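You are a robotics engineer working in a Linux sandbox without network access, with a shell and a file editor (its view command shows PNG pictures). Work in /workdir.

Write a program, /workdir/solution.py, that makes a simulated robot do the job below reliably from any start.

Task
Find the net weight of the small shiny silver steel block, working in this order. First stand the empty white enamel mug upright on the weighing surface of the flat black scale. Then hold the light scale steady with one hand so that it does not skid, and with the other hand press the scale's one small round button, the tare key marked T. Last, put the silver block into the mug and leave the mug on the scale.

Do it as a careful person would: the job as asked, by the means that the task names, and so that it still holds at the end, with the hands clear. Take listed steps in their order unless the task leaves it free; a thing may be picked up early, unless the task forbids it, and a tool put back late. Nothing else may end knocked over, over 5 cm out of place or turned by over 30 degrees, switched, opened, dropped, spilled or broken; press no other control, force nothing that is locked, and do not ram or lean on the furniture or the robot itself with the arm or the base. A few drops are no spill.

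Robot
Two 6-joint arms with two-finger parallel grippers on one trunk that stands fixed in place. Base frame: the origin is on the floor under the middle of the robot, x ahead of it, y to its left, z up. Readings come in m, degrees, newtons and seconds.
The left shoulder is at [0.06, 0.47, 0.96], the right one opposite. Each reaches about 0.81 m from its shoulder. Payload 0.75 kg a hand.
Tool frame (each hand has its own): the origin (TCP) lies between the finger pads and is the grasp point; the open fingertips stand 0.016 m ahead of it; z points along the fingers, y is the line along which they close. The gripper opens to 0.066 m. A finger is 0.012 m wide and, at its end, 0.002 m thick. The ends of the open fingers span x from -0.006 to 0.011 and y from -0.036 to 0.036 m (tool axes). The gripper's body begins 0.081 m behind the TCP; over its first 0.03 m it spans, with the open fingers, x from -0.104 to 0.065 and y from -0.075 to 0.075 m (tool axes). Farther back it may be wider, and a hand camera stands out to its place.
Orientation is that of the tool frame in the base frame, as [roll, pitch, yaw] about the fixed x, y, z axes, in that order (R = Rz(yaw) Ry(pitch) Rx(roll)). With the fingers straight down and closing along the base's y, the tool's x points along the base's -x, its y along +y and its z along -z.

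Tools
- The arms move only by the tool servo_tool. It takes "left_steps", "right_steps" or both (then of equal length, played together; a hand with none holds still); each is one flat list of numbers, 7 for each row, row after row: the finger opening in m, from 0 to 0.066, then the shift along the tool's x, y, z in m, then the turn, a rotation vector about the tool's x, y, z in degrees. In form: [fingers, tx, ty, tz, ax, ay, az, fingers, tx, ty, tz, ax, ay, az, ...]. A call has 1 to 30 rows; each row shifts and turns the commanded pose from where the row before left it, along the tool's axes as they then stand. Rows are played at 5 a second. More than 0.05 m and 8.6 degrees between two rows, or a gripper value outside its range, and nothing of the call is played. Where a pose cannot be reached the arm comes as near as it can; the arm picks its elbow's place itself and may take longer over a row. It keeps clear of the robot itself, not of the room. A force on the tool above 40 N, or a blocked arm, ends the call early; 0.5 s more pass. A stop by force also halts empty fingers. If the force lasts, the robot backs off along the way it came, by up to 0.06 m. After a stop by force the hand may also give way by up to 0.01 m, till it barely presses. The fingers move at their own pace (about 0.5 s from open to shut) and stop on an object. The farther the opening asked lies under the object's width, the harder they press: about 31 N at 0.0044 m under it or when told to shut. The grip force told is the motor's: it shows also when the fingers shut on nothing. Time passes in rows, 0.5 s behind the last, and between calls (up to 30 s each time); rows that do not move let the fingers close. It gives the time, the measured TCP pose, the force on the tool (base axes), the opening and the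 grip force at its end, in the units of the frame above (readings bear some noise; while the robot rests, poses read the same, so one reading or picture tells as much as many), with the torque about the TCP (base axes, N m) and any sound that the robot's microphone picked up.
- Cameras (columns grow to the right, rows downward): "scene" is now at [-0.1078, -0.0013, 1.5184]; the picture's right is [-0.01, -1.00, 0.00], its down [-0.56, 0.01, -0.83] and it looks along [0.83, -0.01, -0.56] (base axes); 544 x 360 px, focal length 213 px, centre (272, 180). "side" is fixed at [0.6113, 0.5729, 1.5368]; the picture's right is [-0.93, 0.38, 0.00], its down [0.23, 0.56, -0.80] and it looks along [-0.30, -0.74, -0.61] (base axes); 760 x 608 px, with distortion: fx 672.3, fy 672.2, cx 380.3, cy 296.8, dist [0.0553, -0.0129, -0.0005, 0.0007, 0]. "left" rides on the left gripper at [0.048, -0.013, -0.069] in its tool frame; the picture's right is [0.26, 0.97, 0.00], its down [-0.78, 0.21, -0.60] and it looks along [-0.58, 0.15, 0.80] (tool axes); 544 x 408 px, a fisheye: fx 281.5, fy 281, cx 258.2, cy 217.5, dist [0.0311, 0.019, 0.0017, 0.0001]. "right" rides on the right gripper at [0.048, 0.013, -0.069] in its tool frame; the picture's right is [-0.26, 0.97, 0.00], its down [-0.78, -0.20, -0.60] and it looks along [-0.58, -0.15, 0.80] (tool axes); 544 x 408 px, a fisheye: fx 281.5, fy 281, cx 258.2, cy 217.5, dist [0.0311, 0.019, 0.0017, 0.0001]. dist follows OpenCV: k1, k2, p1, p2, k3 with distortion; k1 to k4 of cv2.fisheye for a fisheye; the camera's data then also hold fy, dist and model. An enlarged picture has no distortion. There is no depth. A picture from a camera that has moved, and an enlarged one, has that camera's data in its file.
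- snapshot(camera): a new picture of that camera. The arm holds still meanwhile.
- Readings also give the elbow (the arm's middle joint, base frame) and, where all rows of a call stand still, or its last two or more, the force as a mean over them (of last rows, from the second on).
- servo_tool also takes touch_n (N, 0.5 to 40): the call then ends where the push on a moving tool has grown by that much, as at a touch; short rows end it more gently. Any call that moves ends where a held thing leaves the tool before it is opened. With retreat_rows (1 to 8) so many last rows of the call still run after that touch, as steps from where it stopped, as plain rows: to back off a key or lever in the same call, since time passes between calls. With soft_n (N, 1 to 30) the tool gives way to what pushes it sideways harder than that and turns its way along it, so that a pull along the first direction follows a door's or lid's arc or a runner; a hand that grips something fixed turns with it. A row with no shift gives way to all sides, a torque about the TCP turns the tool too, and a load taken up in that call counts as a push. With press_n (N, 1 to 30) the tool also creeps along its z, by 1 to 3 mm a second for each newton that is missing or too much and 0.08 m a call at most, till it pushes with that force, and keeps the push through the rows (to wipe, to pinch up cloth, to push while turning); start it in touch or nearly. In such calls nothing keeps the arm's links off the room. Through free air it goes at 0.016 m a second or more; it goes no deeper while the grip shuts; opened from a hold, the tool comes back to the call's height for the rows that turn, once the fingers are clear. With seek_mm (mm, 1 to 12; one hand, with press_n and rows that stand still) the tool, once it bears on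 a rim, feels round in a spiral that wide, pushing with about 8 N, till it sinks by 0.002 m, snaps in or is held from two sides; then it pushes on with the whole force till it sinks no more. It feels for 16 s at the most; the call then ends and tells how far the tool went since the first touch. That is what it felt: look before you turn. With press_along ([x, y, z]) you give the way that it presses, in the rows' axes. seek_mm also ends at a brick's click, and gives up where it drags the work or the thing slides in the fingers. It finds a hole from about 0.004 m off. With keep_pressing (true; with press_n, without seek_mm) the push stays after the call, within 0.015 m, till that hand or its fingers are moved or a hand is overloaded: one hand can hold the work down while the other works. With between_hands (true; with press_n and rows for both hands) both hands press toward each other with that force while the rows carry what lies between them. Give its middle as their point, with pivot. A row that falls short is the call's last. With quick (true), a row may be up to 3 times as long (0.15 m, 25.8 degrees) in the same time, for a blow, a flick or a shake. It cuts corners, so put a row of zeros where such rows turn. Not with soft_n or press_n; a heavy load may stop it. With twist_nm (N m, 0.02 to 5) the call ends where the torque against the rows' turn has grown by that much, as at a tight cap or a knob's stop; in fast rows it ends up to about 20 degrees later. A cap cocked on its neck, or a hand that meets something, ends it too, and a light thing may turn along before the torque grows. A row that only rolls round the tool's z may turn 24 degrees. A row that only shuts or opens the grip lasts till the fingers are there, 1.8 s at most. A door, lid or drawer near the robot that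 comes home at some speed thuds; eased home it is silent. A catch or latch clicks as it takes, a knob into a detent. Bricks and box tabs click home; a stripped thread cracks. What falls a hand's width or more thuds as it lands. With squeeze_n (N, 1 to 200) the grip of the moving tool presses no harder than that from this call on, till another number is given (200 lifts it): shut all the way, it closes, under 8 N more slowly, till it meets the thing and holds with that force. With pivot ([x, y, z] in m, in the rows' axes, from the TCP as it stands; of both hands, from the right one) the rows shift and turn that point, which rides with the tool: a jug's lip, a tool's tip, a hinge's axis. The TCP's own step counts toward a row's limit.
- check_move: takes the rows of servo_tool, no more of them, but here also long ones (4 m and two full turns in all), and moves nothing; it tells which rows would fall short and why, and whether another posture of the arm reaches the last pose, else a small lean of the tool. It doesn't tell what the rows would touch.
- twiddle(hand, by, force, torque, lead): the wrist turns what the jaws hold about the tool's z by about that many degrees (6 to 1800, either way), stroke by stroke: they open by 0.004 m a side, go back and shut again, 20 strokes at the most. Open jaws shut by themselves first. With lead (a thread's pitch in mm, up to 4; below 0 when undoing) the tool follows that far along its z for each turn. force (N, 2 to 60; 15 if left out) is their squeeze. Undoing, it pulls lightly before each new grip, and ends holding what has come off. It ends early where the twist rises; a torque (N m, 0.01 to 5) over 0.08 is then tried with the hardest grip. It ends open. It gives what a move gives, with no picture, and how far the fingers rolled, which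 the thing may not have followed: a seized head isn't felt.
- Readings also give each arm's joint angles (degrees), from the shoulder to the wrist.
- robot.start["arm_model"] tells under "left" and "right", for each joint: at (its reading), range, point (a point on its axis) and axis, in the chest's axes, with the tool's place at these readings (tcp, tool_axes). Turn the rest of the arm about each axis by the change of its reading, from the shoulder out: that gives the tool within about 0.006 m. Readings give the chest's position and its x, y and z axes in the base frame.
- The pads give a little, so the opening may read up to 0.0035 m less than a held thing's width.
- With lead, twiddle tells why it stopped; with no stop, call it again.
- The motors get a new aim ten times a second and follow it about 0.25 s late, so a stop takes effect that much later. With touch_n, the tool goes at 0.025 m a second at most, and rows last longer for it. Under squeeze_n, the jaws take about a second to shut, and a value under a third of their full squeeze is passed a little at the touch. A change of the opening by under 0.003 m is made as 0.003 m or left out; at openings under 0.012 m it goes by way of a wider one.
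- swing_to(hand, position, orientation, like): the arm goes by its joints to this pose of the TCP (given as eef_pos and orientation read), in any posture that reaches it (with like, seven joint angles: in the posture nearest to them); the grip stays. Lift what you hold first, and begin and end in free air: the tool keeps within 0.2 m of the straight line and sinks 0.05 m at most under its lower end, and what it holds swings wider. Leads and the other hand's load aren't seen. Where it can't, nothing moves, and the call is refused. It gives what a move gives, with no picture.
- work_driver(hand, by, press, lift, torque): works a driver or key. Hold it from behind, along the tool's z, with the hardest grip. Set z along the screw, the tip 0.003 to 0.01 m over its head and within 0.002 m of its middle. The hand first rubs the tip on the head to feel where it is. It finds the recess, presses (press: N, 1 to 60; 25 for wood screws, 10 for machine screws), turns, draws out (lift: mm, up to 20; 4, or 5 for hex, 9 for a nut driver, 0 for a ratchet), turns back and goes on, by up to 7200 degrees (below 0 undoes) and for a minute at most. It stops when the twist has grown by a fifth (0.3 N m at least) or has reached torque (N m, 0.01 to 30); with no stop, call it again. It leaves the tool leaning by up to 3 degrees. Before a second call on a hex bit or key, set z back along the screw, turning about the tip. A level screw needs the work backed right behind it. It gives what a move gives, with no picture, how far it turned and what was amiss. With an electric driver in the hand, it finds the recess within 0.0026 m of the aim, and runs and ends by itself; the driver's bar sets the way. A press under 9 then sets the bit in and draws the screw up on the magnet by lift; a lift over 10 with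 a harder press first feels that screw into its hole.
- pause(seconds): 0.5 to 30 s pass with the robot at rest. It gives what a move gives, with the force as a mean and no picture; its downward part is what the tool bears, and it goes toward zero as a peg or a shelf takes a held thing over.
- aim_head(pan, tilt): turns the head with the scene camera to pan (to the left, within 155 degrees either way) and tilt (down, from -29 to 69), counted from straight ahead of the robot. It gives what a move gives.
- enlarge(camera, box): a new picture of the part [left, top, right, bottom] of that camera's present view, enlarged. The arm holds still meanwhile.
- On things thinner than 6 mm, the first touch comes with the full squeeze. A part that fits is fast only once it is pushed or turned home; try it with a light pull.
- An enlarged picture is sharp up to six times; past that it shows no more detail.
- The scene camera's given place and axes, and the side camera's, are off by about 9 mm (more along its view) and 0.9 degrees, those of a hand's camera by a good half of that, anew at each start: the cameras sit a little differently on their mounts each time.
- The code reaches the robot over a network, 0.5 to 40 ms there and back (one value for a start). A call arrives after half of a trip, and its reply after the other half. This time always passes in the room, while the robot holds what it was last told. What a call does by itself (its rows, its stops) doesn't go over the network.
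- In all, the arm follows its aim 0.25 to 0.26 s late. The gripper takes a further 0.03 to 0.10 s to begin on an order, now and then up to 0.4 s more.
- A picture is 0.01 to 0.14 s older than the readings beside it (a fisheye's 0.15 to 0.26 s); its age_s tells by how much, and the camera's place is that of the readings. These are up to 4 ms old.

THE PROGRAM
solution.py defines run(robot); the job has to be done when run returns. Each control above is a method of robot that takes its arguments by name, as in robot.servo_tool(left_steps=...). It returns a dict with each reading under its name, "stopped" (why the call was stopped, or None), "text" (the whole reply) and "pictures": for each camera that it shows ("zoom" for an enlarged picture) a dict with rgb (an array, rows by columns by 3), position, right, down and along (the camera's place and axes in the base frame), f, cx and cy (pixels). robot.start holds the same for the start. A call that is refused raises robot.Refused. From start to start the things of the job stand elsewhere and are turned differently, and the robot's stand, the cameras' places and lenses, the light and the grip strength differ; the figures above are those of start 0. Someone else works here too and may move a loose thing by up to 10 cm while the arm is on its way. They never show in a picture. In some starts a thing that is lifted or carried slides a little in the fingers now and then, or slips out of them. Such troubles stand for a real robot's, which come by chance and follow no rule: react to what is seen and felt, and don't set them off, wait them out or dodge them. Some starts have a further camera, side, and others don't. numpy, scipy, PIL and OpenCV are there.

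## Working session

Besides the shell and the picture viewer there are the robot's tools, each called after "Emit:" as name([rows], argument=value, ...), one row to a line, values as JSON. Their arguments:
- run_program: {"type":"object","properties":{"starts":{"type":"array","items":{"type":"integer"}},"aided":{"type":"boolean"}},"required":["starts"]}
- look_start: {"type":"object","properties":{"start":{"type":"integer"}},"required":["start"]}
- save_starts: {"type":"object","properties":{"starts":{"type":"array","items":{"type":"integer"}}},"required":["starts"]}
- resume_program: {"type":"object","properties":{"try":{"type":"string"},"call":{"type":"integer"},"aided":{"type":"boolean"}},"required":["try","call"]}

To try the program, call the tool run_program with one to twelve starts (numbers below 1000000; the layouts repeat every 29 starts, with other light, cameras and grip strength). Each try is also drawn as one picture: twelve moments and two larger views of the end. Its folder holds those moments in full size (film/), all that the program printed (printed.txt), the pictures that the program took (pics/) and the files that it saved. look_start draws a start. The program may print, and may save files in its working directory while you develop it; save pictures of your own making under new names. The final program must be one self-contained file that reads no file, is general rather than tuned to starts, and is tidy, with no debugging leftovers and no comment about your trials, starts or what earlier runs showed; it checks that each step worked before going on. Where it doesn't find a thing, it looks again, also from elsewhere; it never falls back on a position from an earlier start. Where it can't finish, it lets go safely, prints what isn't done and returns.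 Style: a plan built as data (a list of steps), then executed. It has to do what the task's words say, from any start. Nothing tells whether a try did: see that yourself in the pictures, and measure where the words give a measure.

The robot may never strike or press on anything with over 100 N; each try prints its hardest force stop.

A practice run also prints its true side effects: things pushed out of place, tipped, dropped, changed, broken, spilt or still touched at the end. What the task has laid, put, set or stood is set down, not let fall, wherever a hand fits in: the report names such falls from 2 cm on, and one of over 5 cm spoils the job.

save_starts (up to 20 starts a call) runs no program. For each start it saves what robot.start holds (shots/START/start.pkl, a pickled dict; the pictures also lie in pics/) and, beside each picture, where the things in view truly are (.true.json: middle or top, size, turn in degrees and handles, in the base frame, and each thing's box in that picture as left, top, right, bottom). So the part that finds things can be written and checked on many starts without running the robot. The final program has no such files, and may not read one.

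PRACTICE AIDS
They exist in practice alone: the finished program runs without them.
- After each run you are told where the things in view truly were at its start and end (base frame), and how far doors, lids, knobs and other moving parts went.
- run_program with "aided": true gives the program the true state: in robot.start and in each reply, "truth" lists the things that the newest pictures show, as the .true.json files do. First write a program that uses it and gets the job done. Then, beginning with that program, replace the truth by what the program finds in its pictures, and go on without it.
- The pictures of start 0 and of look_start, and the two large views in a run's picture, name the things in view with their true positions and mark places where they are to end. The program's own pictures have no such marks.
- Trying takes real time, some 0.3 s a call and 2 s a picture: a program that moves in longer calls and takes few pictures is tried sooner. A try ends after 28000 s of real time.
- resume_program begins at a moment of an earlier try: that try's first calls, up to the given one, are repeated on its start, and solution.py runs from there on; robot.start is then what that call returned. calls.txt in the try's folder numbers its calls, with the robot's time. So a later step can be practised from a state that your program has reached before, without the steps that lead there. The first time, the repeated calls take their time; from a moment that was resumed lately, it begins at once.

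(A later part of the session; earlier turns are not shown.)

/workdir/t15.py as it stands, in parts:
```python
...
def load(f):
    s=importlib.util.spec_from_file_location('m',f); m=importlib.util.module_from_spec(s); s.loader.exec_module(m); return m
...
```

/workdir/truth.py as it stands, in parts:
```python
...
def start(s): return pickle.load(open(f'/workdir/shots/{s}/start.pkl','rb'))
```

```bash
cd /workdir && cat src/p4_job.py
```

```text
# --------------------------------------------------------------------------------------------- job

HEAD_AIMS = ((5, 46), (-20, 50), (30, 50))
SCALE_HOVER = 0.12
LIGHT_SQUEEZE = 2
FAIR_SIGHT = 35  # so many points of the mug's rim rule out a chance match

Load = namedtuple("Load", "name arm move origin")
# A hand's look; its spot counts from the scale, as the cameras disagree about where things are.
Look = namedtuple("Look", "spot camera seen")


class Job:
    """The steps of the job, and the looking and handling that they are made of."""

    def __init__(self, robot):
        self.robot, self.bench = robot, Bench()
        self.arms = [Arm(robot, side) for side in SHOULDERS]
        self.head_aim = self.overview = self.load = self.awkward = self.net_weight = None
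        self.head_error, self.surveyed, self.looks = Pose(), {}, []
        self.scale_checked = self.tared = self.block_lifted = self.block_released = False

    # Looking with the head.

    def turn_head(self, aim):
        if aim != self.head_aim:
            self.robot.aim_head(pan=aim[0], tilt=aim[1])
            self.head_aim, self.overview = aim, self.robot.snapshot(camera="scene")["pictures"]["scene"]

    def head_view(self, points):
        """An enlarged picture from the head that takes in the points."""
        pixels = View(self.overview, self.head_error * camera_of(self.overview)).project(points)
        full = np.array(self.overview["rgb"].shape[1::-1])
        half = full / 2 * np.clip((np.ptp(pixels, axis=0) / full).max(), 1 / 6, 1)
        middle = np.clip((pixels.min(axis=0) + pixels.max(axis=0)) / 2, half, full - half)
        box = np.concatenate([middle - half, middle + half]).tolist()
        picture = self.robot.enlarge(camera="scene", box=box)["pictures"]["zoom"]
        return View(picture, self.head_error * camera_of(picture))

    def survey(self):
        """Finds the scale, the mug, the clutter and the block afresh, with the arms out of the way."""
        self.stand_back()
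        self.head_error, self.surveyed = Pose(), {}
        for aim in HEAD_AIMS:
            self.turn_head(aim)
            view = self.head_view(WORK_MIDDLE + box_points([-0.2, -0.36, 0], [0.27, 0.36, 0]))
            if self.find_scale(view, WORK_MIDDLE, WORK_SPAN):
                self.head_error = view.camera * camera_of(view.lens).inverse()
                self.surveyed["scale"] = self.bench.poses["scale"].p
                break
        else:
            self.search("scale", self.find_scale)
        if not self.find_mug(view, WORK_MIDDLE, WORK_SPAN):
            self.search("mug", self.find_mug)
        elif self.surveyed:
            self.surveyed["mug"] = self.bench.poses["mug"].p
        self.bench.map_clutter(self.bench.masked(view, "scale", "mug"))
        self.find_block_on_bench(view, WORK_MIDDLE, WORK_SPAN)

    def find_scale(self, view, middle, span):
        """Also sets the view's camera right by the scale lying level."""
        found = locate(view, SCALE, middle + UP * SCALE_SIZE[2], span, rise=0.015, lean=0.01)
        if found:
            seen = self.bench.right_way_round(view, found.pose)
            self.bench.poses["scale"] = level([*seen.p[:2], BENCH_Z + SCALE_SIZE[2]], seen.yaw)
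            view.camera = self.bench.poses["scale"] * seen.inverse() * view.camera
        return bool(found)

    def find_mug(self, view, middle, span):
        """Seeks the mug on the scale, and then on the bench."""
        bench = self.bench
        for ground, allowed in ((bench.z + SCALE_SIZE[2], bench.on_scale), (bench.z, None)):
            found = locate(view, MUG, np.array([*middle[:2], ground + MUG_HEIGHT]), span, allowed=allowed)
            if found and found.count >= FAIR_SIGHT:
                bench.poses["mug"] = with_handle(view, found.pose.p, bench.poses.get("mug"))
                return True
        return False

    def find_block(self, view, middle, span):
        return self.find_block_on_bench(view, middle, span) or self.find_block_on_scale(view)

    def find_block_on_bench(self, view, middle, span):
        bench = self.bench

        def allowed(places):
            grey = np.abs(view.at("warm", places)) < 0.16
            return grey & ~bench.on_scale(places) & (bench.clutter_gap(places) > 0.015)

        rest = bench.masked(view, "mug", "scale")
        return self.match_block(rest, BLOCKS_ON_BENCH, [*middle[:2], bench.z], span, allowed)

    def find_block_on_scale(self, view):
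        scale, rest = self.bench.poses["scale"], self.bench.masked(view, "mug")
        rest.hide(scale(SCALE.edges[1].points))
        return self.match_block(rest, BLOCKS_ON_SCALE, scale.p, (0.13, 0.13), self.bench.on_scale)

    def match_block(self, view, kinds, ground, span, allowed):
        """Seeks the block flat or on a side."""
        self.bench.poses.pop("block", None)
        for kind in kinds:
            found = locate(view, kind, ground + UP * kind.size[2], span, allowed=allowed)
            if found and found.share > 0.8 and not self.is_phantom(found.pose.p):
                self.bench.poses["block"], self.bench.kinds["block"] = level(found.pose.p, found.pose.yaw), kind
                return True
        return False

    def check_stayed(self, name):
        """Looks past the arms and the load whether someone has moved a thing since the survey."""
        if name in self.surveyed:
            view = self.head_view(self.surveyed[name] + 0.2 * CORNERS)
            outlines = [points for arm in self.arms if not arm.parked for points in arm.shape(arm.pose, arm.width)]
            for points in outlines + self.load_outlines():
                view.hide(points + self.surveyed["scale"] - self.bench.poses["scale"].p)
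            self.check_place(view, name, self.surveyed[name])

    def check_place(self, view, name, known):
        found = locate(view, self.bench.kinds[name], known, (0.11, 0.11))
        if found and found.count >= FAIR_SIGHT and apart(found.pose.p, known) > 0.022:
            raise Setback(f"the {name} has been moved")

    def weigh(self):
        """The grams that the display shows to the head or else to a hand; None if neither can read it."""
        bench, display = self.bench, self.bench.poses["scale"](SCALE_DISPLAY)
        arm = self.nearest_arm(display)

        def read(view):
            return read_display(bench.masked(view, "mug"), bench.poses["scale"]) if view else None

        grams = read(self.head_view(display + box_points(-0.04, [0.04] * 3)))
        for _ in range(3):
            if grams is not None:
                break
            self.look_from_above(arm, display, 0.17)
            grams = read(self.measure(arm, "scale"))
            if grams is None:
                self.note_look(arm, display, False)
        return grams

    # Looking with a hand.

    def note_look(self, arm, target, seen):
        self.looks.append(Look(target - self.bench.poses["scale"].p, arm.camera.p, seen))

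    def looks_at(self, target):
        return [look for look in self.looks if apart(self.bench.poses["scale"].p + look.spot, target) < 0.025]

    def poor_places(self, target):
        """The places from which a camera has looked at this spot in vain."""
        return [look.camera for look in self.looks_at(target) if not look.seen]

    def is_phantom(self, target):
        """A hand has looked at this spot thrice, and never seen anything there."""
        return len(self.looks_at(target)) == len(self.poor_places(target)) >= 3

    def look_from_above(self, arm, target, distance):
        pose = plan_view(self.bench, arm, target, distance, self.poor_places(target))
        if pose is None:
            raise Setback(f"the {arm.side} hand can't get a view of its work")
        arm.travel(pose, WIDE)

    def search(self, name, find):
        """Looks for a thing from above, spot by spot."""
        for x, y in ((0.42, 0.1), (0.6, 0.15), (0.45, 0.3), (0.42, -0.12), (0.58, -0.12)):
            arm, spot = self.arms[int(y < 0)], np.array([x, y, BENCH_Z])
            self.stand_back(but=arm)
            self.look_from_above(arm, spot, 0.25)
            if find(arm.view(), spot, (0.16, 0.16)):
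                return
        raise Setback(f"the {name} was not found")

    def measure(self, arm, name):
        """Measures the scale, if it shows, and the named thing with the hand's camera; returns the view or None."""
        view, other = arm.view(), self.other(arm)
        outlines = [] if other.parked else map(other.pose, (*finger_points(other.width), HAND_BODIES[other.side]))
        for points in (*outlines, *self.load_outlines()):
            view.hide(points)
        scale_seen = self.measure_scale(arm, view, name == "scale")
        seen = scale_seen if name == "scale" else self.measure_thing(view, name, scale_seen)
        self.note_look(arm, self.bench.poses[name].p, seen)
        return view if seen else None

    def measure_thing(self, view, name, scale_seen):
        bench = self.bench
        known, kind, rise = bench.poses[name], bench.kinds[name], 0.004
        if scale_seen:
            known = level([*known.p[:2], bench.ground(known.p) + kind.size[2]], known.yaw)
            rise = 0.001 + 0.01 * apart(known.p, bench.poses["scale"].p)
        found = relocate(view, kind, known, rise, 0.003)
        if found:
            bench.poses[name] = level(found.pose.p, (known if name == "mug" else found.pose).yaw)
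        return bool(found)

    def measure_scale(self, arm, view, needed):
        """The scale lies level, so a good sight of it also tells how the hand truly leans."""
        bench, known = self.bench, self.bench.poses["scale"]
        clear = bench.masked(view, "mug")
        bench.hide_overhang(clear)
        found = relocate(clear, SCALE, known, 0.004, arm.lean_doubt())
        if found and found.count > 0.55 * len(SCALE.edges[0].points):
            found = fit(clear, SCALE.edges, bench.right_way_round(clear, found.pose), [0.02] * 3 + [0.1] * 3, (5, 3, 3))
            arm.learn_lean(found, found.pose.yaw + np.sin(2 * (known.yaw - found.pose.yaw)) / 2)
            found = found._replace(pose=arm.camera * view.camera.inverse() * found.pose)
            view.camera = clear.camera = arm.camera
        elif not (found and needed):
            return False
        spread = [0.01, 0.01, 0.004, 0.001, 0.001, 0.02]
        scale = fit(clear, SCALE.edges, level(found.pose.p, found.pose.yaw), spread, (8, 5, 3)).pose
        bench.shift(scale.p - known.p)
        bench.poses["scale"] = level(scale.p, scale.yaw)
        return True

    def inspect(self, arm, name):
        self.look_from_above(arm, self.bench.poses[name].p, 0.22 if name == "scale" else 0.17)
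        view = self.measure(arm, name)
        if not view:
            raise Setback(f"the {name} is not where it was")
        if name == "mug":
            self.bench.poses["mug"] = with_handle(view, self.bench.poses["mug"].p, self.bench.poses["mug"])
        return view

    def close_in(self, arm, name, relative, hover=HOVER):
        """Hovers near a pose that is given in a thing's frame, and returns that pose as measured from there."""
        arm.travel(backed_off(self.bench.poses[name] * relative, hover), None if self.load else WIDE)
        return self.measure_goal(arm, name, relative)

    def close_in_on_scale(self, arm, relative):
        """Looks first from above the mug's height, then from as low as the camera's sight is not grazing."""
        goal = self.close_in(arm, "scale", relative, SCALE_HOVER)
        hover = HOVER + max(0.115 - backed_off(relative, HOVER)(arm.mount.pose.p)[2], 0)
        if hover < SCALE_HOVER - 0.025:
            arm.nudge(backed_off(goal, hover), pace=0.02)
            goal = self.measure_goal(arm, "scale", relative)
        return goal

    def measure_goal(self, arm, name, relative):
        """If the thing was missed from here before and yet found in the same spot, the earlier measure stands."""
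        known = self.bench.poses[name]
        blind = any(apart(place, arm.camera.p) < 0.025 for place in self.poor_places(known.p))
        view = self.measure(arm, name)
        if not (view or blind):
            raise Setback(f"the {name} is not where it was")
        goal, mug = self.bench.poses[name] * relative, self.bench.poses["mug"].p
        if apart(goal.p, known(relative.p)) > 0.025:
            raise Setback(f"the {name} has been moved")
        if name == "scale" and view and angle_between(unit(view.camera.p - mug), UP) < 70 * DEG:
            self.check_place(view, "mug", mug)
        if name != "mug":
            self.check_stayed("mug")
        return goal

    # Handling.

    def pick(self, name, move):
        arm = move.arm
        goal = self.close_in(arm, name, move.grip)
        arm.grip(move.opening)
        if arm.approach(goal) > 0.005:
            raise Setback(f"the fingers met something on their way to the {name}")
        arm.grip(0)
        self.load = Load(name, arm, move, goal)
        self.check_load(slack=0.0045)
        self.load = Load(name, arm, move._replace(width=arm.width), goal)

    def check_load(self, slack=0.002):
        """A thing that tilts in the fingers, or leaves them, lets them shut farther."""
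        name, arm, move, _ = self.load
        if not -slack < arm.width - move.width < 0.008:
            raise Setback(f"the {name} is not well in the fingers")

    def load_outlines(self):
        if not self.load:
            return []
        name, arm, move, _ = self.load
        size = self.bench.kinds[name].size
        return [(arm.pose * move.grip.inverse())(box_points(-size / [2, 2, 1] - 0.004, size * [0.5, 0.5, 0] + 0.004))]

    def low_way(self, start, goal):
        """Stations that take the load from start to above the goal, a little higher than the scale."""
        name, arm, move, _ = self.load
        height = self.bench.z + 0.045 + self.bench.kinds[name].size[2] + move.grip.p[2]
        start, end = (pose.shifted(UP * (height - pose.p[2])) for pose in (start, goal))
        return [start, *arm.between(start, end, 0.02)[::-4][::-1]]

    def deliver(self):
        """Takes the load to its goal and stands it there."""
        name, arm, move, origin = self.load
        goal = self.bench.poses["scale"] * move.goal
        for station in self.low_way(origin, goal):
            arm.nudge(station, pace=0.02)
            self.check_load()
        self.check_stayed("scale")
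        self.set_down(goal)
        self.bench.poses[name] = goal * move.grip.inverse()

    def put_back(self):
        """Stands the load where it came from; the mug, which may hang askew, is kept low on the way."""
        name, arm, _, origin = self.load
        if apart(arm.pose.p, origin.p) > 0.015:
            if name == "mug":
                for station in self.low_way(arm.pose, origin):
                    arm.nudge(station, pace=0.02)
            else:
                arm.travel(backed_off(origin, 0.02), pace=0.02)
        self.set_down(origin)

    def set_down(self, goal):
        arm = self.load.arm
        arm.approach(goal.shifted(-0.002 * UP), stages=(0.025, 0.015, 0))
        self.load = None
        arm.let_go()

    def choose_arm(self, name, plan, destination, bearable):
        """The arm that is to move a thing. If that is hard for both, one first brings it within the other's reach."""
        move = min((plan(self.bench, arm) for arm in self.arms), key=lambda m: m.cost)
        taker = self.nearest_arm(destination)
        giver = self.other(taker)
        cost = np.inf if name == self.awkward else move.cost
        if cost < bearable or plan_hand_over(self.bench, giver, name, taker).cost + bearable / 3 >= cost:
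            return move.arm if move.cost < np.inf else taker
        self.stand_back(but=giver)
        self.inspect(giver, "scale")
        self.inspect(giver, name)
        self.pick(name, feasible(plan_hand_over(self.bench, giver, name, taker), f"the {name} is out of reach"))
        self.deliver()
        return taker

    def fetch(self, name, plan, destination, bearable):
        """Picks a thing up by the grip that the plan for its way needs."""
        arm = self.choose_arm(name, plan, destination, bearable)
        self.stand_back(but=arm)
        self.inspect(arm, "scale")
        self.inspect(arm, name)
        move = plan(self.bench, arm)
        self.awkward = name if move.cost >= (np.inf if self.awkward == name else LAST_RESORT) else None
        if self.awkward:
            raise Setback(f"the {name} can't be brought to its place")
        self.pick(name, move)

    def other(self, arm):
        return self.arms[arm is self.arms[0]]

    def nearest_arm(self, place):
        return min(self.arms, key=lambda arm: apart(arm.shoulder, place))

    def stand_back(self, but=None):
        """Lets go of everything, with what is still held put back where it came from, and parks the arms."""
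        if self.load and self.load.arm.width > 0.0005:
            self.put_back()
        self.load = None
        for arm in self.arms:
            if arm is not but:
                if arm.squeeze != FULL_SQUEEZE or arm.width > arm.opening + 0.002:
                    arm.let_go()
                arm.park()

    # The steps.

    def scale_in_reach(self):
        return self.scale_checked or max(way_into_reach(self.bench, arm)[0] for arm in self.arms) < -0.012

    def bring_scale(self):
        """Pushes the scale a little way over if it is too far for one of the hands."""
        bench = self.bench
        arm = self.nearest_arm(bench.poses["scale"].p)
        self.inspect(arm, "scale")
        if way_into_reach(bench, self.other(arm))[0] > 0:
            push = plan_push(bench, arm, self.other(arm))
            if push.cost < np.inf:
                start = self.close_in_on_scale(arm, push.start)
                arm.grip(0)
                arm.approach(start)
                self.scale_checked = True
                for part in (0.3, 0.55, 0.8, 1, 0.6):
                    arm.nudge(start.shifted(part * bench.poses["scale"].R @ push.way), pace=0.005)
        self.scale_checked = True

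    def mug_stands(self):
        off = self.bench.poses["scale"].inverse()(self.bench.poses["mug"].p) - SCALE_PAN
        return np.abs(off[:2]).max() < 0.028

    def stand_mug(self):
        self.fetch("mug", plan_mug_to_pan, self.bench.poses["scale"](SCALE_PAN), bearable=4)
        self.tared = self.tared and self.block_released
        self.deliver()

    def is_tared(self):
        return self.tared

    def tare(self):
        """Each hand errs in its own way, so each goes by the place where it has itself seen the scale."""
        bench, places = self.bench, {}
        near = self.nearest_arm(bench.poses["scale"].p)
        for arm in (self.other(near), near):
            self.stand_back(but=arm)
            self.inspect(arm, "scale")
            places[arm] = bench.poses["scale"].p
        plan = min((plan_tare(bench, arm, self.other(arm)) for arm in self.arms), key=lambda p: p.cost)
        self.scale_checked = plan.cost < np.inf
        holder, presser = feasible(plan, "the two hands can't both reach the scale").holder, plan.presser
        self.stand_back(but=holder)
        bench.shift(places[holder] - bench.poses["scale"].p)
        self.begin_hold(plan)
        bench.shift(places[presser] - bench.poses["scale"].p)
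        key = self.close_in_on_scale(presser, plan.press)
        presser.grip(0)
        if presser.approach(key.shifted(0.01 * UP), stages=(0.018, 0.005, 0)) > 0.005:
            raise Setback("the hand met something on its way to the key")
        if plan.pinched:
            holder.grip(0, LIGHT_SQUEEZE)
        self.check_hold(plan)
        clicked = presser.press(key, 0.02, until_click=True)
        presser.nudge(key.shifted(0.015 * UP))
        self.check_hold(plan)
        if plan.pinched:
            holder.grip(WIDE)
        presser.park()
        self.survey()
        grams = self.weigh()
        self.tared = clicked if grams is None else abs(grams) <= 1
        if not self.tared:
            raise Setback(f"the display shows {grams} g" if clicked else "the key did not click")

    def begin_hold(self, plan):
        """Presses the fingertips on the scale's margin, or sets the open fingers astride its corner."""
        holder = plan.holder
        hold = self.close_in_on_scale(holder, plan.hold)
        if plan.pinched:
            if holder.approach(hold) > 0.005:
                raise Setback("the fingers met something on their way to the scale's corner")
            holder.settle()
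        else:
            holder.grip(0)
            if holder.approach(hold.shifted(0.005 * UP), stages=(0.02, 0.006, 0)) > 0.005:
                raise Setback("the fingers met something on their way to the scale")
            holder.press(hold, 0.009)

    def check_hold(self, plan):
        holder = plan.holder
        holder.take(self.robot.pause(seconds=0.5))
        if not (0.02 < holder.width < WIDE - 0.003 if plan.pinched else holder.bearing_on > 0.004):
            raise Setback("the fingers don't hold the scale")

    def block_is_in(self):
        """The block is in the mug if it was let go there, or is seen nowhere on the scale, and weighs on it."""
        bench = self.bench
        if not self.block_lifted:
            return False
        self.net_weight = self.weigh()
        if self.net_weight is None:
            return self.block_released
        if self.net_weight > 50 and not self.block_released:
            return not self.find_block_on_scale(self.inspect(self.nearest_arm(bench.poses["mug"].p), "mug"))
        return self.net_weight > 50

    def put_block(self):
        bench, self.block_released = self.bench, False
        if "block" not in bench.poses or self.poor_places(bench.poses["block"].p):
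            self.inspect(self.nearest_arm(bench.poses["scale"].p), "scale")
            self.search("block", self.find_block)
        self.fetch("block", plan_block_to_mug, bench.poses["mug"].p, bearable=12)
        _, arm, move, _ = self.load
        self.block_lifted = True
        goal = self.close_in(arm, "mug", move.goal, hover=MUG_HOVER)
        self.check_load()
        if arm.approach(goal, stages=(0.055, 0.03, 0.01, 0)) > 0.015:
            raise Setback("the block did not go into the mug")
        self.check_load()
        self.load = None
        arm.grip(arm.width + RELEASE_PLAY)
        self.block_released = True
        arm.go(backed_off(arm.aim, 0.03), pace=0.01)


def feasible(plan, trouble):
    if plan.cost == np.inf:
        raise Setback(trouble)
    return plan


Step = namedtuple("Step", "words do done tries")

PLAN = [
    Step("have the scale within reach of both hands", Job.bring_scale, Job.scale_in_reach, 3),
    Step("stand the mug on the scale", Job.stand_mug, Job.mug_stands, 9),
    Step("hold the scale and press its tare key", Job.tare, Job.is_tared, 6),
    Step("put the block into the mug", Job.put_block, Job.block_is_in, 12),
]


def run(robot):
    """Looks at the bench, takes the first step of the plan that is not done, and looks again."""
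    job, tried, left = Job(robot), Counter(), PLAN
    while left and tried[left[0]] <= left[0].tries:
        try:
            job.survey()
            left = list(dropwhile(lambda step: step.done(job), PLAN))
            if left and tried[left[0]] < left[0].tries:
                left[0].do(job)
        except (Setback, robot.Refused) as trouble:
            print(f"Trying to {left[0].words}: {trouble}")
        tried.update(left[:1])
    try:
        job.stand_back()
    except (Setback, robot.Refused) as trouble:
        print(f"Standing back: {trouble}")
    if left:
        print("Not done:", "; ".join(step.words for step in left))
    elif job.net_weight is None:
        print("Done; the display could not be read.")
    else:
        print(f"Done; the display shows a net weight of {job.net_weight} g.")
```

```bash
cd /workdir && cat > t30.py <<'E'
import pickle, sys, numpy as np
np.set_printoptions(precision=1, suppress=True, linewidth=220)
L = pickle.load(open(sys.argv[1] + '/log.pkl', 'rb')); a, b = int(sys.argv[2]), int(sys.argv[3]); side = sys.argv[4]
for i in range(a, b):
    n, _, k, r = L[i]
    if n == 'locate': continue
    rows = len(k.get(side + '_steps', [])) // 7
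    if side + '_eef_pos' in r:
        print(i + 1, n, rows, np.array(r[side + '_eef_pos']) * 1e3, r[side + '_orientation'], r[side + '_joint angles'], r['stopped'], [l for l in r['text'].split('\n') if 'short' in l or 'reach' in l][:2])
E
python t30.py runs/042_start1036 250 292 left
```

```text
253 servo_tool 16 [ 308.8  150.9 1070.6] [178.3, -25.0, 125.3] [53.2, 28.1, 0.0, 51.4, -2.8, 125.5, -3.1] None []
254 servo_tool 4 [334.4 115.7 959.2] [178.3, -25.5, 124.6] [53.4, 38.7, 0.0, 54.5, -2.8, 112.2, -2.9] None []
255 pause 0 [334.5 115.5 958.3] [178.3, -25.4, 124.6] [53.4, 38.8, 0.0, 54.6, -2.8, 112.0, -2.9] None []
262 servo_tool 3 [334.  115.1 957.7] [178.5, -25.5, 124.5] [53.4, 38.9, 0.0, 54.6, -2.6, 112.0, -2.9] None []
263 servo_tool 3 [327.4 123.5 927.4] [178.4, -27.0, 124.6] [53.5, 38.4, 0.0, 61.8, -2.6, 106.7, -2.5] None []
264 servo_tool 2 [327.3 125.9 920. ] [177.8, -25.0, 124.9] [53.5, 36.6, 0.0, 65.8, -3.0, 102.5, -2.2] None []
265 servo_tool 2 [325.3 126.6 917.4] [178.0, -24.8, 124.6] [53.6, 36.2, 0.0, 67.0, -2.8, 101.6, -2.3] None []
266 servo_tool 2 [327.2 125.  918.8] [178.5, -24.7, 124.4] [53.4, 36.6, 0.0, 66.0, -2.5, 102.1, -2.6] None []
267 servo_tool 2 [327.4 126.4 917.7] [178.3, -25.0, 124.5] [53.3, 36.6, 0.0, 66.2, -2.7, 102.1, -2.6] None []
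268 servo_tool 3 [327.5 126.6 917.5] [178.2, -25.0, 124.6] [53.3, 36.6, 0.0, 66.2, -2.7, 102.1, -2.5] None []
269 servo_tool 13 [ 311.5  147.3 1051.1] [178.2, -27.4, 124.7] [53.4, 30.4, 0.0, 51.9, -3.3, 125.0, -3.5] None ['left hand out of reach, approached as far as the arm can: row 4 (row 4: joint 5 at its end (1 is at the shoulder); short by 0.006 m and 0.0 degrees)']
270 servo_tool 8 [ 513.7  107.4 1090.4] [176.9, 19.3, 142.1] [39.9, 45.6, 0.0, 14.2, -3.8, 101.1, 1.1] None []
271 pause 0 [ 514.3  107.3 1090.8] [177.0, 19.5, 142.2] [39.9, 46.0, 0.0, 13.3, -3.8, 101.4, 1.1] None []
275 servo_tool 11 [ 450.8  196.6 1059.6] [178.4, 15.5, 150.6] [36.4, 12.9, 0.0, 74.7, -3.6, 77.3, 7.5] None []
276 servo_tool 14 [ 269.1  135.3 1035. ] [-170.8, -24.5, 127.3] [53.2, 23.7, 0.0, 65.7, 10.4, 114.8, 4.8] None []
277 servo_tool 22 [ 514.   135.3 1011. ] [170.9, 16.3, 131.1] [38.5, 30.5, 0.0, 57.1, -6.3, 74.8, -8.4] None []
278 servo_tool 9 [ 284.7  152.5 1004.8] [179.0, -25.7, 137.8] [52.8, 23.8, 0.0, 71.1, 3.8, 110.5, 10.9] None []
279 servo_tool 20 [ 511.9  133.7 1004.8] [171.6, 18.2, 132.1] [38.6, 29.0, 0.0, 61.2, -5.8, 70.7, -7.1] None []
280 servo_tool 9 [301.2 127.9 971.1] [-179.9, -19.6, 137.2] [53.1, 26.5, 0.0, 71.7, 3.6, 101.2, 10.3] None []
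281 servo_tool 20 [521.7 126.9 994.3] [171.5, 18.0, 132.0] [38.6, 32.2, 0.0, 57.8, -5.9, 71.1, -7.1] None []
282 servo_tool 9 [278.7 162.4 988.5] [178.7, -25.1, 138.1] [52.8, 21.5, 0.0, 77.7, 3.4, 105.8, 10.8] None []
283 servo_tool 21 [514.1 133.4 989.5] [171.5, 17.8, 131.8] [38.5, 29.8, 0.0, 62.8, -5.9, 68.6, -7.1] None []
284 servo_tool 8 [308.7 115.1 961.7] [-179.1, -17.2, 137.3] [53.2, 28.1, 0.0, 70.4, 4.0, 98.3, 10.5] None []
285 servo_tool 20 [524.8 123.  998.8] [171.6, 17.9, 132.1] [38.6, 33.4, 0.0, 54.8, -5.8, 72.9, -7.2] None []
286 servo_tool 23 [ 360.1  161.7 1077. ] [175.5, -20.5, 126.3] [48.7, 31.8, 0.0, 42.8, -7.6, 125.3, -9.2] None ['left hand out of reach, approached as far as the arm can: row 13 (row 13: joint 5 at its end (1 is at the shoulder); short by 0.006 m and 2.0 degrees)']
287 servo_tool 9 [338.6 121.1 920.2] [177.0, -26.2, 126.3] [52.9, 40.1, 0.0, 59.9, -3.4, 106.2, -1.7] None []
288 servo_tool 3 [337.8 120.4 919.4] [177.3, -26.2, 126.5] [52.9, 40.1, 0.0, 60.0, -3.1, 106.1, -1.5] None []
289 servo_tool 7 [369.8  93.3 980.3] [174.4, -20.7, 122.8] [53.4, 46.7, 0.0, 34.9, -8.0, 118.5, -7.5] None []
290 servo_tool 3 [ 337.7  135.7 1062.3] [174.4, -21.7, 122.7] [53.5, 33.1, 0.0, 43.7, -8.5, 124.2, -8.4] None []
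291 servo_tool 11 [ 297.1  486.  1139.9] [-176.9, 3.8, 179.8] [-6.8, -23.2, 0.0, 97.8, 3.6, 102.1, -6.2] None []
292 swing_to 0 [ 254.8  470.7 1153.8] [-179.7, -1.1, 179.8] [-0.4, -27.2, 0.0, 97.9, 0.3, 110.5, -0.6] None []
```

```bash
cd /workdir && python - <<'E'
import pickle, glob, re
L = pickle.load(open('runs/042_start1036/log.pkl', 'rb'))
for i in (268, 285):
    n,_,k,r = L[i]; print(r['text']); print(r.keys()); print()
import collections
for f in sorted(glob.glob('runs/0[234]*/log.pkl')):
    try: L = pickle.load(open(f,'rb'))
    except Exception as e: continue
    for i,(n,_,k,r) in enumerate(L):
        if n=='servo_tool' and ('out of reach' in r['text'] or 'short by' in r['text']):
            rows=max(len(k.get(s+'_steps',[]))//7 for s in ('left','right'))
            print(f[5:-8], i+1, rows, [l for l in r['text'].split('\n') if 'short' in l or 'reach' in l][0][:230])
E
```

```text
t: 290.7
left_eef_pos: [0.3115, 0.1473, 1.0511]
left_orientation: [178.2, -27.4, 124.7]
left_wrist_force: [-2.5, 2.3, -10.5]
left_torque: [-0.35, -0.13, 0.02]
left_width: 0.0293
left_gripper_force: 32.2
left_joint angles: [53.4, 30.4, 0.0, 51.9, -3.3, 125.0, -3.5]
left_elbow: [0.181, 0.3072, 1.1891]
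left hand out of reach, approached as far as the arm can: row 4 (row 4: joint 5 at its end (1 is at the shoulder); short by 0.006 m and 0.0 degrees)
right_eef_pos: [0.2511, -0.4699, 1.1571]
right_orientation: [180.0, -1.0, -179.9]
right_wrist_force: [1.0, -0.1, 0.3]
right_torque: [0.0, -0.01, 0.03]
right_width: 0.0657
right_gripper_force: 0.0
right_joint angles: [0.0, -27.7, 0.0, 97.5, 0.0, 111.2, -0.1]
right_elbow: [-0.0269, -0.47, 1.2528]
left joints allow a turn about the tool's z of: [170.0, -170.0]
chest position: [0.0001, -0.0001, 0.9598]
chest axes: [[1.0, 0.0, 0.0], [0.0, 1.0, 0.0], [0.0, 0.0, 1.0]]
head pan, tilt: [5.0, 45.9]
dict_keys(['stopped', 'text', 't', 'left_eef_pos', 'left_orientation', 'left_wrist_force', 'left_torque', 'left_width', 'left_gripper_force', 'left_joint angles', 'left_elbow', 'left hand out of reach, approached as far as the arm can', 'right_eef_pos', 'right_orientation', 'right_wrist_force', 'right_torque', 'right_width', 'right_gripper_force', 'right_joint angles', 'right_elbow', "left joints allow a turn about the tool's z of", 'chest position', 'chest axes', 'head pan, tilt', 'truth'])

t: 336.0
left_eef_pos: [0.3601, 0.1617, 1.077]
left_orientation: [175.5, -20.5, 126.3]
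left_wrist_force: [-17.9, 19.7, -15.5]
left_torque: [-0.34, -0.25, -0.07]
left_width: 0.0293
left_gripper_force: 32.7
left_joint angles: [48.7, 31.8, 0.0, 42.8, -7.6, 125.3, -9.2]
left_elbow: [0.1979, 0.3128, 1.184]
left hand out of reach, approached as far as the arm can: row 13 (row 13: joint 5 at its end (1 is at the shoulder); short by 0.006 m and 2.0 degrees)
right_eef_pos: [0.2505, -0.47, 1.1575]
right_orientation: [180.0, -0.8, 180.0]
right_wrist_force: [-0.4, -0.4, -0.1]
right_torque: [-0.01, 0.0, 0.0]
right_width: 0.0657
right_gripper_force: 0.1
right_joint angles: [0.0, -27.9, 0.0, 97.5, 0.0, 111.2, -0.1]
right_elbow: [-0.0281, -0.47, 1.2528]
left joints allow a turn about the tool's z of: [160.0, -180.0]
chest position: [0.0001, -0.0001, 0.9598]
chest axes: [[1.0, 0.0, 0.0], [0.0, 1.0, 0.0], [0.0, 0.0, 1.0]]
head pan, tilt: [5.0, 45.9]
dict_keys(['stopped', 'text', 't', 'left_eef_pos', 'left_orientation', 'left_wrist_force', 'left_torque', 'left_width', 'left_gripper_force', 'left_joint angles', 'left_elbow', 'left hand out of reach, approached as far as the arm can', 'right_eef_pos', 'right_orientation', 'right_wrist_force', 'right_torque', 'right_width', 'right_gripper_force', 'right_joint angles', 'right_elbow', "left joints allow a turn about the tool's z of", 'chest position', 'chest axes', 'head pan, tilt', 'truth'])

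022_start58 79 3 left hand out of reach, approached as far as the arm can: row 1 (row 1: the arm can't take that pose from this posture; short by 0.0 m and 3.0 degrees)
022_start61 72 3 left hand out of reach, approached as far as the arm can: row 1 (row 1: the arm can't take that pose from this posture; short by 0.0 m and 3.0 degrees)
024_start141 45 3 left hand out of reach, approached as far as the arm can: row 1 (row 1: the arm can't take that pose from this posture; short by 0.0 m and 3.0 degrees)
026_start174 85 3 left hand out of reach, approached as far as the arm can: row 1 (row 1: the arm can't take that pose from this posture; short by 0.0 m and 3.0 degrees)
040_start1032 46 3 right hand out of reach, approached as far as the arm can: row 1 (row 1: the arm can't take that pose from this posture; short by 0.0 m and 3.0 degrees)
042_start1036 269 13 left hand out of reach, approached as far as the arm can: row 4 (row 4: joint 5 at its end (1 is at the shoulder); short by 0.006 m and 0.0 degrees)
042_start1036 286 23 left hand out of reach, approached as far as the arm can: row 13 (row 13: joint 5 at its end (1 is at the shoulder); short by 0.006 m and 2.0 degrees)
```

```bash
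cd /workdir && cat src/p3_bench.py; python - <<'E'
import pickle
s=pickle.load(open('shots/0/start.pkl','rb')) if __import__('os').path.exists('shots/0/start.pkl') else None
print(s and s['arm_model']['left'])
E
```

```text
# ------------------------------------------------------------------------------------------- bench

HOVER, MUG_HOVER = 0.045, 0.08
GRID_STEP = 0.01
GRID = BENCH_Z * UP + lattice(*(np.arange(*span, GRID_STEP) for span in ((0.2, 0.85), (-0.55, 0.6), (0, 0.3))))

Choice = namedtuple("Choice", "cost index")


def least(costs, count):
    """The indices of the least finite costs, that many at most."""
    return np.argsort(costs)[:min(count, np.isfinite(costs).sum())]


class Bench:
    """What is known of the things on the bench, as the hand that last looked at the scale sees it."""

    def __init__(self):
        self.poses, self.kinds = {}, {"scale": SCALE, "mug": MUG}
        self.end_evidence = 0.0
        self.grid_corner = GRID[0, 0, 0]
        self.to_clutter = self.to_bare_edge = np.ones(GRID.shape[:3])

    @property
    def z(self):
        return self.poses["scale"].p[2] - SCALE_SIZE[2] if "scale" in self.poses else BENCH_Z

    def shift(self, by):
        self.poses = {name: pose.shifted(by) for name, pose in self.poses.items()}
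        self.grid_corner = self.grid_corner + by

    def without(self, name):
        rest = copy(self)
        rest.poses = {other: pose for other, pose in self.poses.items() if other != name}
        return rest

    def on_scale(self, places):
        return (np.abs(self.poses["scale"].inverse()(places)[..., :2]) < SCALE_SIZE[:2] / 2).all(axis=-1)

    def ground(self, place):
        """The height of what a thing at this place stands on."""
        return self.z + SCALE_SIZE[2] * self.on_scale(place)

    def masked(self, view, *names):
        """A copy of the view that leaves out these things."""
        view = view.copy()
        for name in self.poses.keys() & names:
            outline, height = self.kinds[name].edges[0], self.kinds[name].size[2]
            top = self.poses[name](outline.points + 0.004 * outline.outward)
            view.hide(np.vstack([top + 0.003 * UP, top - height * UP]))
            if name == "mug":
                view.hide(self.poses[name](box_points((0.04, -0.013, -0.07), (0.08, 0.013, -0.005))))
        return view

    def hide_overhang(self, view):
        """Leaves out the parts of the scale's outline that have no bare top beside them."""
        outline = SCALE.edges[0]
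        beside = self.poses["scale"](outline.points + 0.008 * outline.outward)
        for point in beside[self.lookup(self.to_bare_edge, beside) == 0]:
            view.hide(point + 0.015 * CORNERS)

    def right_way_round(self, view, scale):
        """The scale's pose with the display at the end that this and all earlier pictures speak for."""
        ends = [scale, scale * level((0, 0, 0), np.pi)]
        if "scale" in self.poses and np.cos(scale.yaw - self.poses["scale"].yaw) < 0:
            ends.reverse()
        total = self.end_evidence + display_evidence(view, ends[0]) - display_evidence(view, ends[1])
        self.end_evidence = abs(total)
        return ends[int(total < 0)]

    def map_clutter(self, view):
        """Takes as clutter whatever could stand, from the bench up, behind the bulky things in the view."""
        mark_bench(view)
        cells = GRID.reshape(len(GRID), -1, 3)
        bulky, bare = (view.at(name, cells).reshape(GRID.shape[:3]) > 0.5 for name in ("bulky", "bare"))
        standing = np.cumprod(bulky, axis=2).astype(bool)
        standing[-1, -1] = True
        self.grid_corner = GRID[0, 0, 0]
        self.to_clutter = GRID_STEP * distance_transform_edt(~standing)
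        self.to_bare_edge = GRID_STEP * distance_transform_edt(bare[:, :, :1])

    def lookup(self, table, points):
        cells = np.moveaxis((points - self.grid_corner) / GRID_STEP, -1, 0)
        return map_coordinates(table, cells, order=1, mode="nearest")

    def clutter_gap(self, points):
        return self.lookup(self.to_clutter, points)

    def distances(self, points):
        """How far the points are from each of the things."""
        found = {"bench": points[..., 2] - self.z}
        for name, pose in self.poses.items():
            local, size = pose.inverse()(points), self.kinds[name].size
            if name == "mug":
                found["mug"] = np.hypot(np.maximum(apart(local, 0) - MUG_OUTER, 0), np.maximum(local[..., 2], 0))
                found["handle"] = box_distance(local, (0.059, 0, -0.038), np.array([0.017, 0.009, 0.03]))
            else:
                found[name] = box_distance(local, -UP * size[2] / 2, size / 2)
        return found

    def blindness(self, cameras, target):
        """The cost of the mug standing between each camera and the target."""
        if target is None or "mug" not in self.poses or apart(self.poses["mug"].p, target) < MUG_OUTER:
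            return 0
        return 5 * np.maximum(1 - self.distances(np.linspace(target, cameras, 12))["mug"].min(axis=0) / 0.03, 0)

    def crowding(self, arm, poses, opening, touched=(), other=None, doubt=0.0):
        """The cost of how near the arm comes to things, which may lie off by doubt, in the poses and on its way."""
        stages = (poses, backed_off(poses, HOVER), arm.within_reach(poses.shifted(0.09 * UP), EASY_REACH))
        fingers, rest = map(np.hstack, zip(*(arm.shape(stage, opening) for stage in stages)))
        cost = np.zeros(len(poses.p))
        for points, comfort, exempt in ((fingers, 0.012, ("bench", *touched)), (rest, 0.025, ())):
            for name, distance in self.distances(points).items():
                if name not in exempt:
                    room = comfort / 2 if name == "bench" else comfort
                    cost += 5 * ramp(distance.min(axis=1) - doubt, room, room / 7)
            overlap = np.maximum(1 - self.clutter_gap(points) / (comfort + 0.015), 0) ** 2
            cost += 6 * overlap.max(axis=1) + 30 * overlap.mean(axis=1)
            if other is not None:
                gap = cKDTree(other).query(points, distance_upper_bound=0.08)[0].min(axis=1)
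                cost += 4 * ramp(gap.clip(0, 1), 0.07, 0.025)
        return cost

    def cheapest(self, arm, poses, cost, opening, hover=HOVER, watch=None, **surroundings):
        """The pose with the least sum of the given cost, the arm's strain, its camera's blindness and its crowding."""
        cost = cost + arm.effort(poses, hover) + self.blindness(backed_off(poses, hover)(arm.mount.pose.p), watch)
        order = least(cost, len(cost))
        best = Choice(np.inf, 0)
        for first in range(0, len(order), 150):
            chunk = order[first:first + 150]
            if cost[chunk[0]] >= best.cost:
                break
            total = cost[chunk] + self.crowding(arm, poses[chunk], opening, **surroundings)
            best = min(best, Choice(total.min(), chunk[total.argmin()]))
        return best


# ---------------------------------------------------------------------------------------- planning

HEADINGS = np.arange(0, 360, 10) * DEG
RELEASE_PLAY = 0.006
LAST_RESORT = 20  # a move that costs this much is made only if a hand-over doesn't help
SLIM = 0.03  # stands for the opening of fingers that come down shut
LEANING_REACH = 0.75  # from the shoulder to the fingertips, as seen from above
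MARGIN_SPOTS = box_points(SCALE_MARGIN - [0.012, 0.011, 0], SCALE_MARGIN + [0.012, 0.011, 0], (3, 3, 1))

# Grips are tool poses in the frame of the thing that they hold. A move's goal is a tool pose in the frame of
# the scale, or of the mug where the block goes into it. Holds, presses and pushes are in the scale's frame too.
Grips = namedtuple("Grips", "poses widths opening cost")
Move = namedtuple("Move", "cost arm grip width opening goal")
Tare = namedtuple("Tare", "cost holder hold pinched presser press")
Push = namedtuple("Push", "cost start way")


def plan_view(bench, arm, target, distance, shunned):
    """A pose from which the hand's camera sees the target steeply, and not as from the shunned places; or None."""
    heading, pitch, slant, farther = combinations(HEADINGS[::2], np.arange(-20, 61, 10) * DEG,
                                                  np.array([15, 22, 29]) * DEG, [1, 1.25, 1.6, 2.1])
    sight = np.column_stack([-np.sin(slant), 0 * slant, np.cos(slant)])
    poses = anchored(attitude(heading, pitch), arm.mount.pose.p + sight * distance * farther[:, None], target)
    sides = unit(poses(arm.mount.pose.p) - target)
    cost = 8 * ramp(angle_between(sides, UP), 0, 75 * DEG) + 1.5 * (farther - 1)
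    cost += ramp(poses.p[:, 2], target[2] + 0.08, target[2] + 0.04)
    for place in shunned:
        cost += 12 * np.maximum(1 - angle_between(sides, unit(place - target)) / (40 * DEG), 0)
    choice = bench.cheapest(arm, poses, cost, WIDE, hover=0, watch=target, doubt=0.02)
    return poses[choice.index] if choice.cost < np.inf else None


def rim_grips():
    """Pinches of the mug's wall, with the part of the fingers below the rim centred on the tangent."""
    heading, pitch, side = combinations(HEADINGS, np.array([-24, -12, 0, 12, 22, 30, 37]) * DEG, [1, -1])
    R = attitude(heading, pitch)
    tips = 0.04 * side[:, None] * R[..., 1] + (0.0215 * np.tan(pitch) - 0.002)[:, None] * ray(heading) - 0.022 * UP
    return Grips(anchored(R, TIP, tips), np.full(len(R), 0.006), 0.044, (pitch / (30 * DEG)) ** 2)


def block_grips(size):
    """Grips across the block; slanted ones let it hang lower than the fingers later on."""
    quarter, pitch = combinations(np.arange(4), np.array([-40, -25, 0, 25, 38, 50]) * DEG)
    heading, slant = quarter * np.pi / 2, np.sin(pitch)
    tips = -0.004 * slant[:, None] * ray(heading) + (0.005 * np.abs(slant) - 0.012)[:, None] * UP
    widths, opening = size[1 - quarter % 2], min(size[1] + 0.028, WIDE)
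    return Grips(anchored(attitude(heading, pitch), TIP, tips), widths, opening, 60 * (widths - size[1]))


def usable_grips(bench, arm, name):
    """The grips by which the arm can take a thing, with all that they cost."""
    grips = rim_grips() if name == "mug" else block_grips(bench.kinds[name].size)
    poses = bench.poses[name] * grips.poses
    cost = grips.cost + arm.effort(poses, HOVER)
    usable = np.isfinite(cost)
    if usable.any():
        touched = [name, "scale"] if bench.on_scale(bench.poses[name].p) else [name]
        cost[usable] += bench.crowding(arm, poses[usable], grips.opening, touched)
    usable = np.isfinite(cost)
    return Grips(grips.poses[usable], grips.widths[usable], grips.opening, cost[usable])


def plan_move(bench, arm, name, spots, spot_cost, taker=None):
    """The best way for the arm to take a thing and stand it on one of the spots.

    The mug's handle is kept out of the way; the block is left oblique to its taker, who then has the most grips.
    """
    grips = usable_grips(bench, arm, name)
    slants = grips.poses.R[:, 2, 0].round(2)
    shortlist = [i for slant in np.unique(slants) for i in least(np.where(slants == slant, grips.cost, np.inf), 6)]
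    grip, spot, yaw = combinations(shortlist, least(spot_cost, 30), HEADINGS)
    if not len(grip):
        return Move(np.inf, arm, *[None] * 4)
    R = turn(UP * yaw[:, None])
    tops = spots[spot] + UP * bench.kinds[name].size[2]
    goals = Pose(tops + (R @ grips.poses.p[grip][..., None])[..., 0], R @ grips.poses.R[grip])
    cost, rest = grips.cost[grip] + spot_cost[spot], bench.without(name)
    if name == "mug":
        handles = tops + 0.075 * ray(yaw) - 0.05 * UP
        cost += 2 * ramp(apart(handles, bench.poses["scale"](SCALE_KEY)), 0.12, 0)
        cost += 3 * ramp(np.minimum(rest.clutter_gap(handles), 0.03), 0.03, -0.001)
    else:
        cost += 3 * np.cos(2 * (yaw - bearing(tops - taker.shoulder))) ** 2
    cost, i = rest.cheapest(arm, goals, cost, grips.opening)
    goal = bench.poses["scale"].inverse() * goals[i]
    return Move(cost, arm, grips.poses[grip[i]], grips.widths[grip[i]], grips.opening, goal)


def plan_mug_to_pan(bench, arm):
    """The mug goes near the middle of the pan, drawn away from the key if a hand has to reach past it."""
    scale, away = bench.poses["scale"], unit((SCALE_PAN - SCALE_KEY) * [1, 1, 0])
    radius, angle = combinations([0, 0.01, 0.018], bearing(away) + np.arange(0, 360, 45) * DEG)
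    offsets = np.unique(radius[:, None] * ray(angle), axis=0)
    to_key, to_pan = min((apart(scale(SCALE_KEY), at), apart(scale(SCALE_PAN), at)) for at in SHOULDERS.values())
    ideal = 0.018 * away * (to_key > to_pan + 0.03)
    return plan_move(bench, arm, "mug", scale(SCALE_PAN + offsets), 1.5 * (apart(offsets, ideal) / 0.019) ** 2)


def plan_hand_over(bench, arm, name, taker):
    """A move of the thing to a free spot where the other arm reaches it well; the mug may wait on the scale."""
    spots = GRID[::2, ::2, 0].reshape(-1, 3) - GRID[0, 0, 0] + bench.grid_corner
    radius = bench.kinds[name].size[0] / 2
    cost = 3 * ramp(bench.lookup(bench.to_bare_edge, spots) - radius, 0.04, 0.0)
    for other, distance in bench.without(name).distances(spots + 0.01 * UP).items():
        if other != "bench":
            cost += 3 * ramp(distance - radius, 0.04, 0.012)
    if name == "mug":
        local = box_points([-0.036, -0.055, 0], [0.036, 0.061, 0], (5, 7, 1))
        spots = np.vstack([spots, bench.poses["scale"](local)])
        cost = np.append(cost, 1 + ramp(apart(local, SCALE_KEY) - radius, 0.05, 0.025))
    cost += 2.4 * ramp(apart(spots, arm.shoulder), 0.5, 0.72) + 8 * ramp(apart(spots, taker.shoulder), 0.55, 0.7)
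    cost += ramp(apart(spots, bench.poses[name].p), 0.04, 0.02)
    return plan_move(bench, arm, name, spots, cost, taker)


def lowest_fit(grip, width, size, pitch):
    """The tool's place, from the middle of the rim, that brings a held block lowest into the mug at heading nil."""
    R = attitude(0.0, pitch)
    fingers = finger_points(width + RELEASE_PLAY, 50).reshape(-1, 3) @ R.T
    block = grip.inverse()(box_points(-size / [2, 2, 1], size * [0.5, 0.5, 0])) @ R.T
    way_out = backed_off(Pose(R=R), 1).p
    for rim in np.arange(block[:, 2].min() + MUG_DEPTH - 0.004, block[:, 2].mean(), -0.002):
        inside = np.vstack([fingers[fingers[:, 2] < rim], block])
        entering = inside + np.maximum(rim - inside[:, 2:], 0) * way_out / way_out[2]
        middle, radius = cv2.minEnclosingCircle(np.vstack([inside, entering])[:, :2].astype(np.float32))
        if radius < MUG_INNER - 0.0015:
            return -np.array([*middle, rim]), MUG_DEPTH - rim + block[:, 2].mean() - BLOCK_SIZES[0][2] / 2
    return 0 * UP, np.inf


def plan_block_to_mug(bench, arm):
    """The grip on the block and the pose in the mug that leave it the least way to fall."""
    grips, pitches = usable_grips(bench, arm, "block"), np.arange(-32, 41, 8) * DEG
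    if not len(grips.cost):
        return Move(np.inf, arm, *[None] * 4)
    fits = [lowest_fit(grip, width, bench.kinds["block"].size, pitch)
            for grip, width in zip(grips.poses, grips.widths) for pitch in pitches]
    grip, pitch, heading = combinations(np.arange(len(grips.cost)), pitches, HEADINGS)
    places, falls = (np.repeat(values, len(HEADINGS), axis=0) for values in zip(*fits))
    places = (turn(UP * heading[:, None]) @ places[..., None])[..., 0]
    goals = Pose(bench.poses["mug"].p + places, attitude(heading, pitch))
    cost = grips.cost[grip] + 15 * ramp(falls, 0.015, 0.0735) + LAST_RESORT * (falls > 0.052)
    cost, i = bench.without("block").cheapest(arm, goals, cost, 0.03, hover=MUG_HOVER, touched=["mug"])
    goal = bench.poses["mug"].inverse() * goals[i]
    return Move(cost, arm, grips.poses[grip[i]], grips.widths[grip[i]], grips.opening, goal)


def fingertip_poses(points, banks):
    """Poses with the lowest edge of the shut fingers at each of the points, and the cost of their lean."""
    pitches = np.array([-30, -20, -10, 0, 10, 20, 30, 38, 45, 51, 56, 60]) * DEG
    point, heading, pitch, bank = combinations(np.arange(len(points)), HEADINGS, pitches, banks)
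    R = attitude(heading, pitch, bank)
    edges = TIP + np.clip(pitch / (10 * DEG), -1, 1)[:, None] * [0.005, 0, 0]
    return anchored(R, edges, points[point]), 3 * ramp(angle_between(R[..., 2], -UP), 0, 62 * DEG), points[point]


def margin_holds():
    """Fingertips pressed on the margin beside the display, where nothing is weighed, grouped by their lean."""
    poses, cost, points = fingertip_poses(MARGIN_SPOTS, [0])
    cost += ramp(apart(points, SCALE_MARGIN), 0, 0.017)
    sector = np.round(bearing(poses.R[..., 2]) / (45 * DEG)) % 8
    return [(poses[sector == k], cost[sector == k], False) for k in range(8)]


def corner_holds():
    """Pinches across each corner of the scale's plate; they are less firm, but do not weigh on it either."""
    skew, pitch = combinations(np.arange(-20, 21, 5) * DEG, np.arange(0, 57, 8) * DEG)
    cut = ray(45 * DEG - skew)
    d = (0.011 - 0.01 * np.sin(pitch)) / (np.cos(pitch) + 0.379 * np.sin(pitch))
    touch = np.column_stack([-0.0014 - 0.379 * d, 0 * d, TIP[2] - d])
    cost = 5 + 2 * (skew / (20 * DEG)) ** 2 + (pitch / (50 * DEG)) ** 2
    return [(anchored(attitude(bearing(-signs * cut[:, [1, 0, 2]]), pitch), touch,
                      signs * (SCALE_SIZE / 2 - 0.001 - 0.0235 * cut) - 0.002 * UP), cost, True) for signs in CORNERS]


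def plan_tare(bench, holder, presser):
    """The best way for one hand to hold the scale and for the other to get at the key."""
    scale = bench.poses["scale"]
    at_key = {"watch": scale(SCALE_KEY), "touched": ["scale"]}
    presses, press_cost, _ = fingertip_poses(SCALE_KEY[None], np.arange(-30, 31, 15) * DEG)
    alone = bench.cheapest(presser, scale * presses, press_cost, SLIM, **at_key).cost
    best = Tare(np.inf, holder, None, False, presser, None)
    for holds, cost, pinched in margin_holds() + corner_holds():
        opening = WIDE if pinched else SLIM
        if cost.min() + alone < best.cost:
            hold = bench.cheapest(holder, scale * holds, cost, opening, touched=["scale"])
            if hold.cost + alone < best.cost:
                other = np.vstack(holder.shape(scale * holds[hold.index], opening))
                press = bench.cheapest(presser, scale * presses, press_cost, SLIM, other=other, **at_key)
                total = hold.cost + press.cost
                if total < best.cost:
                    best = Tare(total, holder, holds[hold.index], pinched, presser, presses[press.index])
    return best


def way_into_reach(bench, arm):
    """The way from the nearest place where the arm could hold or press the scale to the end of its reach."""
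    places = bench.poses["scale"](np.vstack([SCALE_KEY, MARGIN_SPOTS, CORNERS * (SCALE_SIZE / 2 - 0.015)]))
    nearest = places[apart(places, arm.shoulder).argmin()]
    return apart(nearest, arm.shoulder) - LEANING_REACH, ray(bearing(arm.shoulder - nearest))


def plan_push(bench, arm, taker):
    """A short push on the middle of one of the scale's sides that brings it within the taker's reach."""
    scale, (lack, direction) = bench.poses["scale"], way_into_reach(bench, taker)
    rest, best = bench.without("scale"), Push(np.inf, None, None)
    for inward in ray(np.arange(4) * 90 * DEG):
        gain = direction @ scale.R @ inward
        if gain > 0.5:
            way = inward * np.clip(lack / gain + 0.015, 0.01, 0.04)
            outline = scale(SCALE.edges[0].points + way - 0.005 * UP)
            room = min(distance.min() for distance in rest.distances(outline).values())
            poses, cost, _ = fingertip_poses((-inward * (SCALE_SIZE / 2 + 0.022) - 0.012 * UP)[None], [0])
            cost += 10 * (1 - gain) + 5 * ramp(room, 0.008, 0) + 5 * ramp(rest.clutter_gap(outline).min(), 0.01, -0.005)
            choice = bench.cheapest(arm, scale * poses, cost, 0.0)
            if choice.cost < best.cost:
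                start = poses[choice.index]
                gap = bench.distances((scale * start)(finger_points(0.0, 40).reshape(-1, 3)))["scale"].min()
                best = Push(choice.cost, start, way + gap * inward)
    return best
{'at': [49.99, 11.46, 0.0, 54.23, 0.03, 115.03, 49.88], 'range': [[-175.0, 175.0], [-104.0, 70.0], [0.0, 0.0], [2.0, 178.0], [-175.0, 175.0], [-105.0, 126.0], [-175.0, 175.0]], 'point': [[0.06, 0.47, -0.048], [0.06, 0.47, 0.0], [0.06, 0.47, 0.0], [0.1359, 0.3796, 0.2822], [0.253, 0.24, 0.3645], [0.3116, 0.1702, 0.4057], [0.3107, 0.1712, 0.301]], 'axis': [[0.0, 0.0, -1.0], [0.7659, 0.6429, 0.0], [0.0, 0.0, 0.0], [0.7659, 0.6429, 0.0], [-0.5859, 0.698, -0.4117], [0.766, 0.6428, -0.0004], [0.0084, -0.0094, 0.9999]], 'slides': [False, False, False, False, False, False, False], 'tcp': [0.31, 0.1721, 0.206], 'tool_axes': [[-1.0, 0.0013, 0.0076], [0.0014, 1.0, 0.0094], [-0.0076, 0.0094, -0.9999]]}
```

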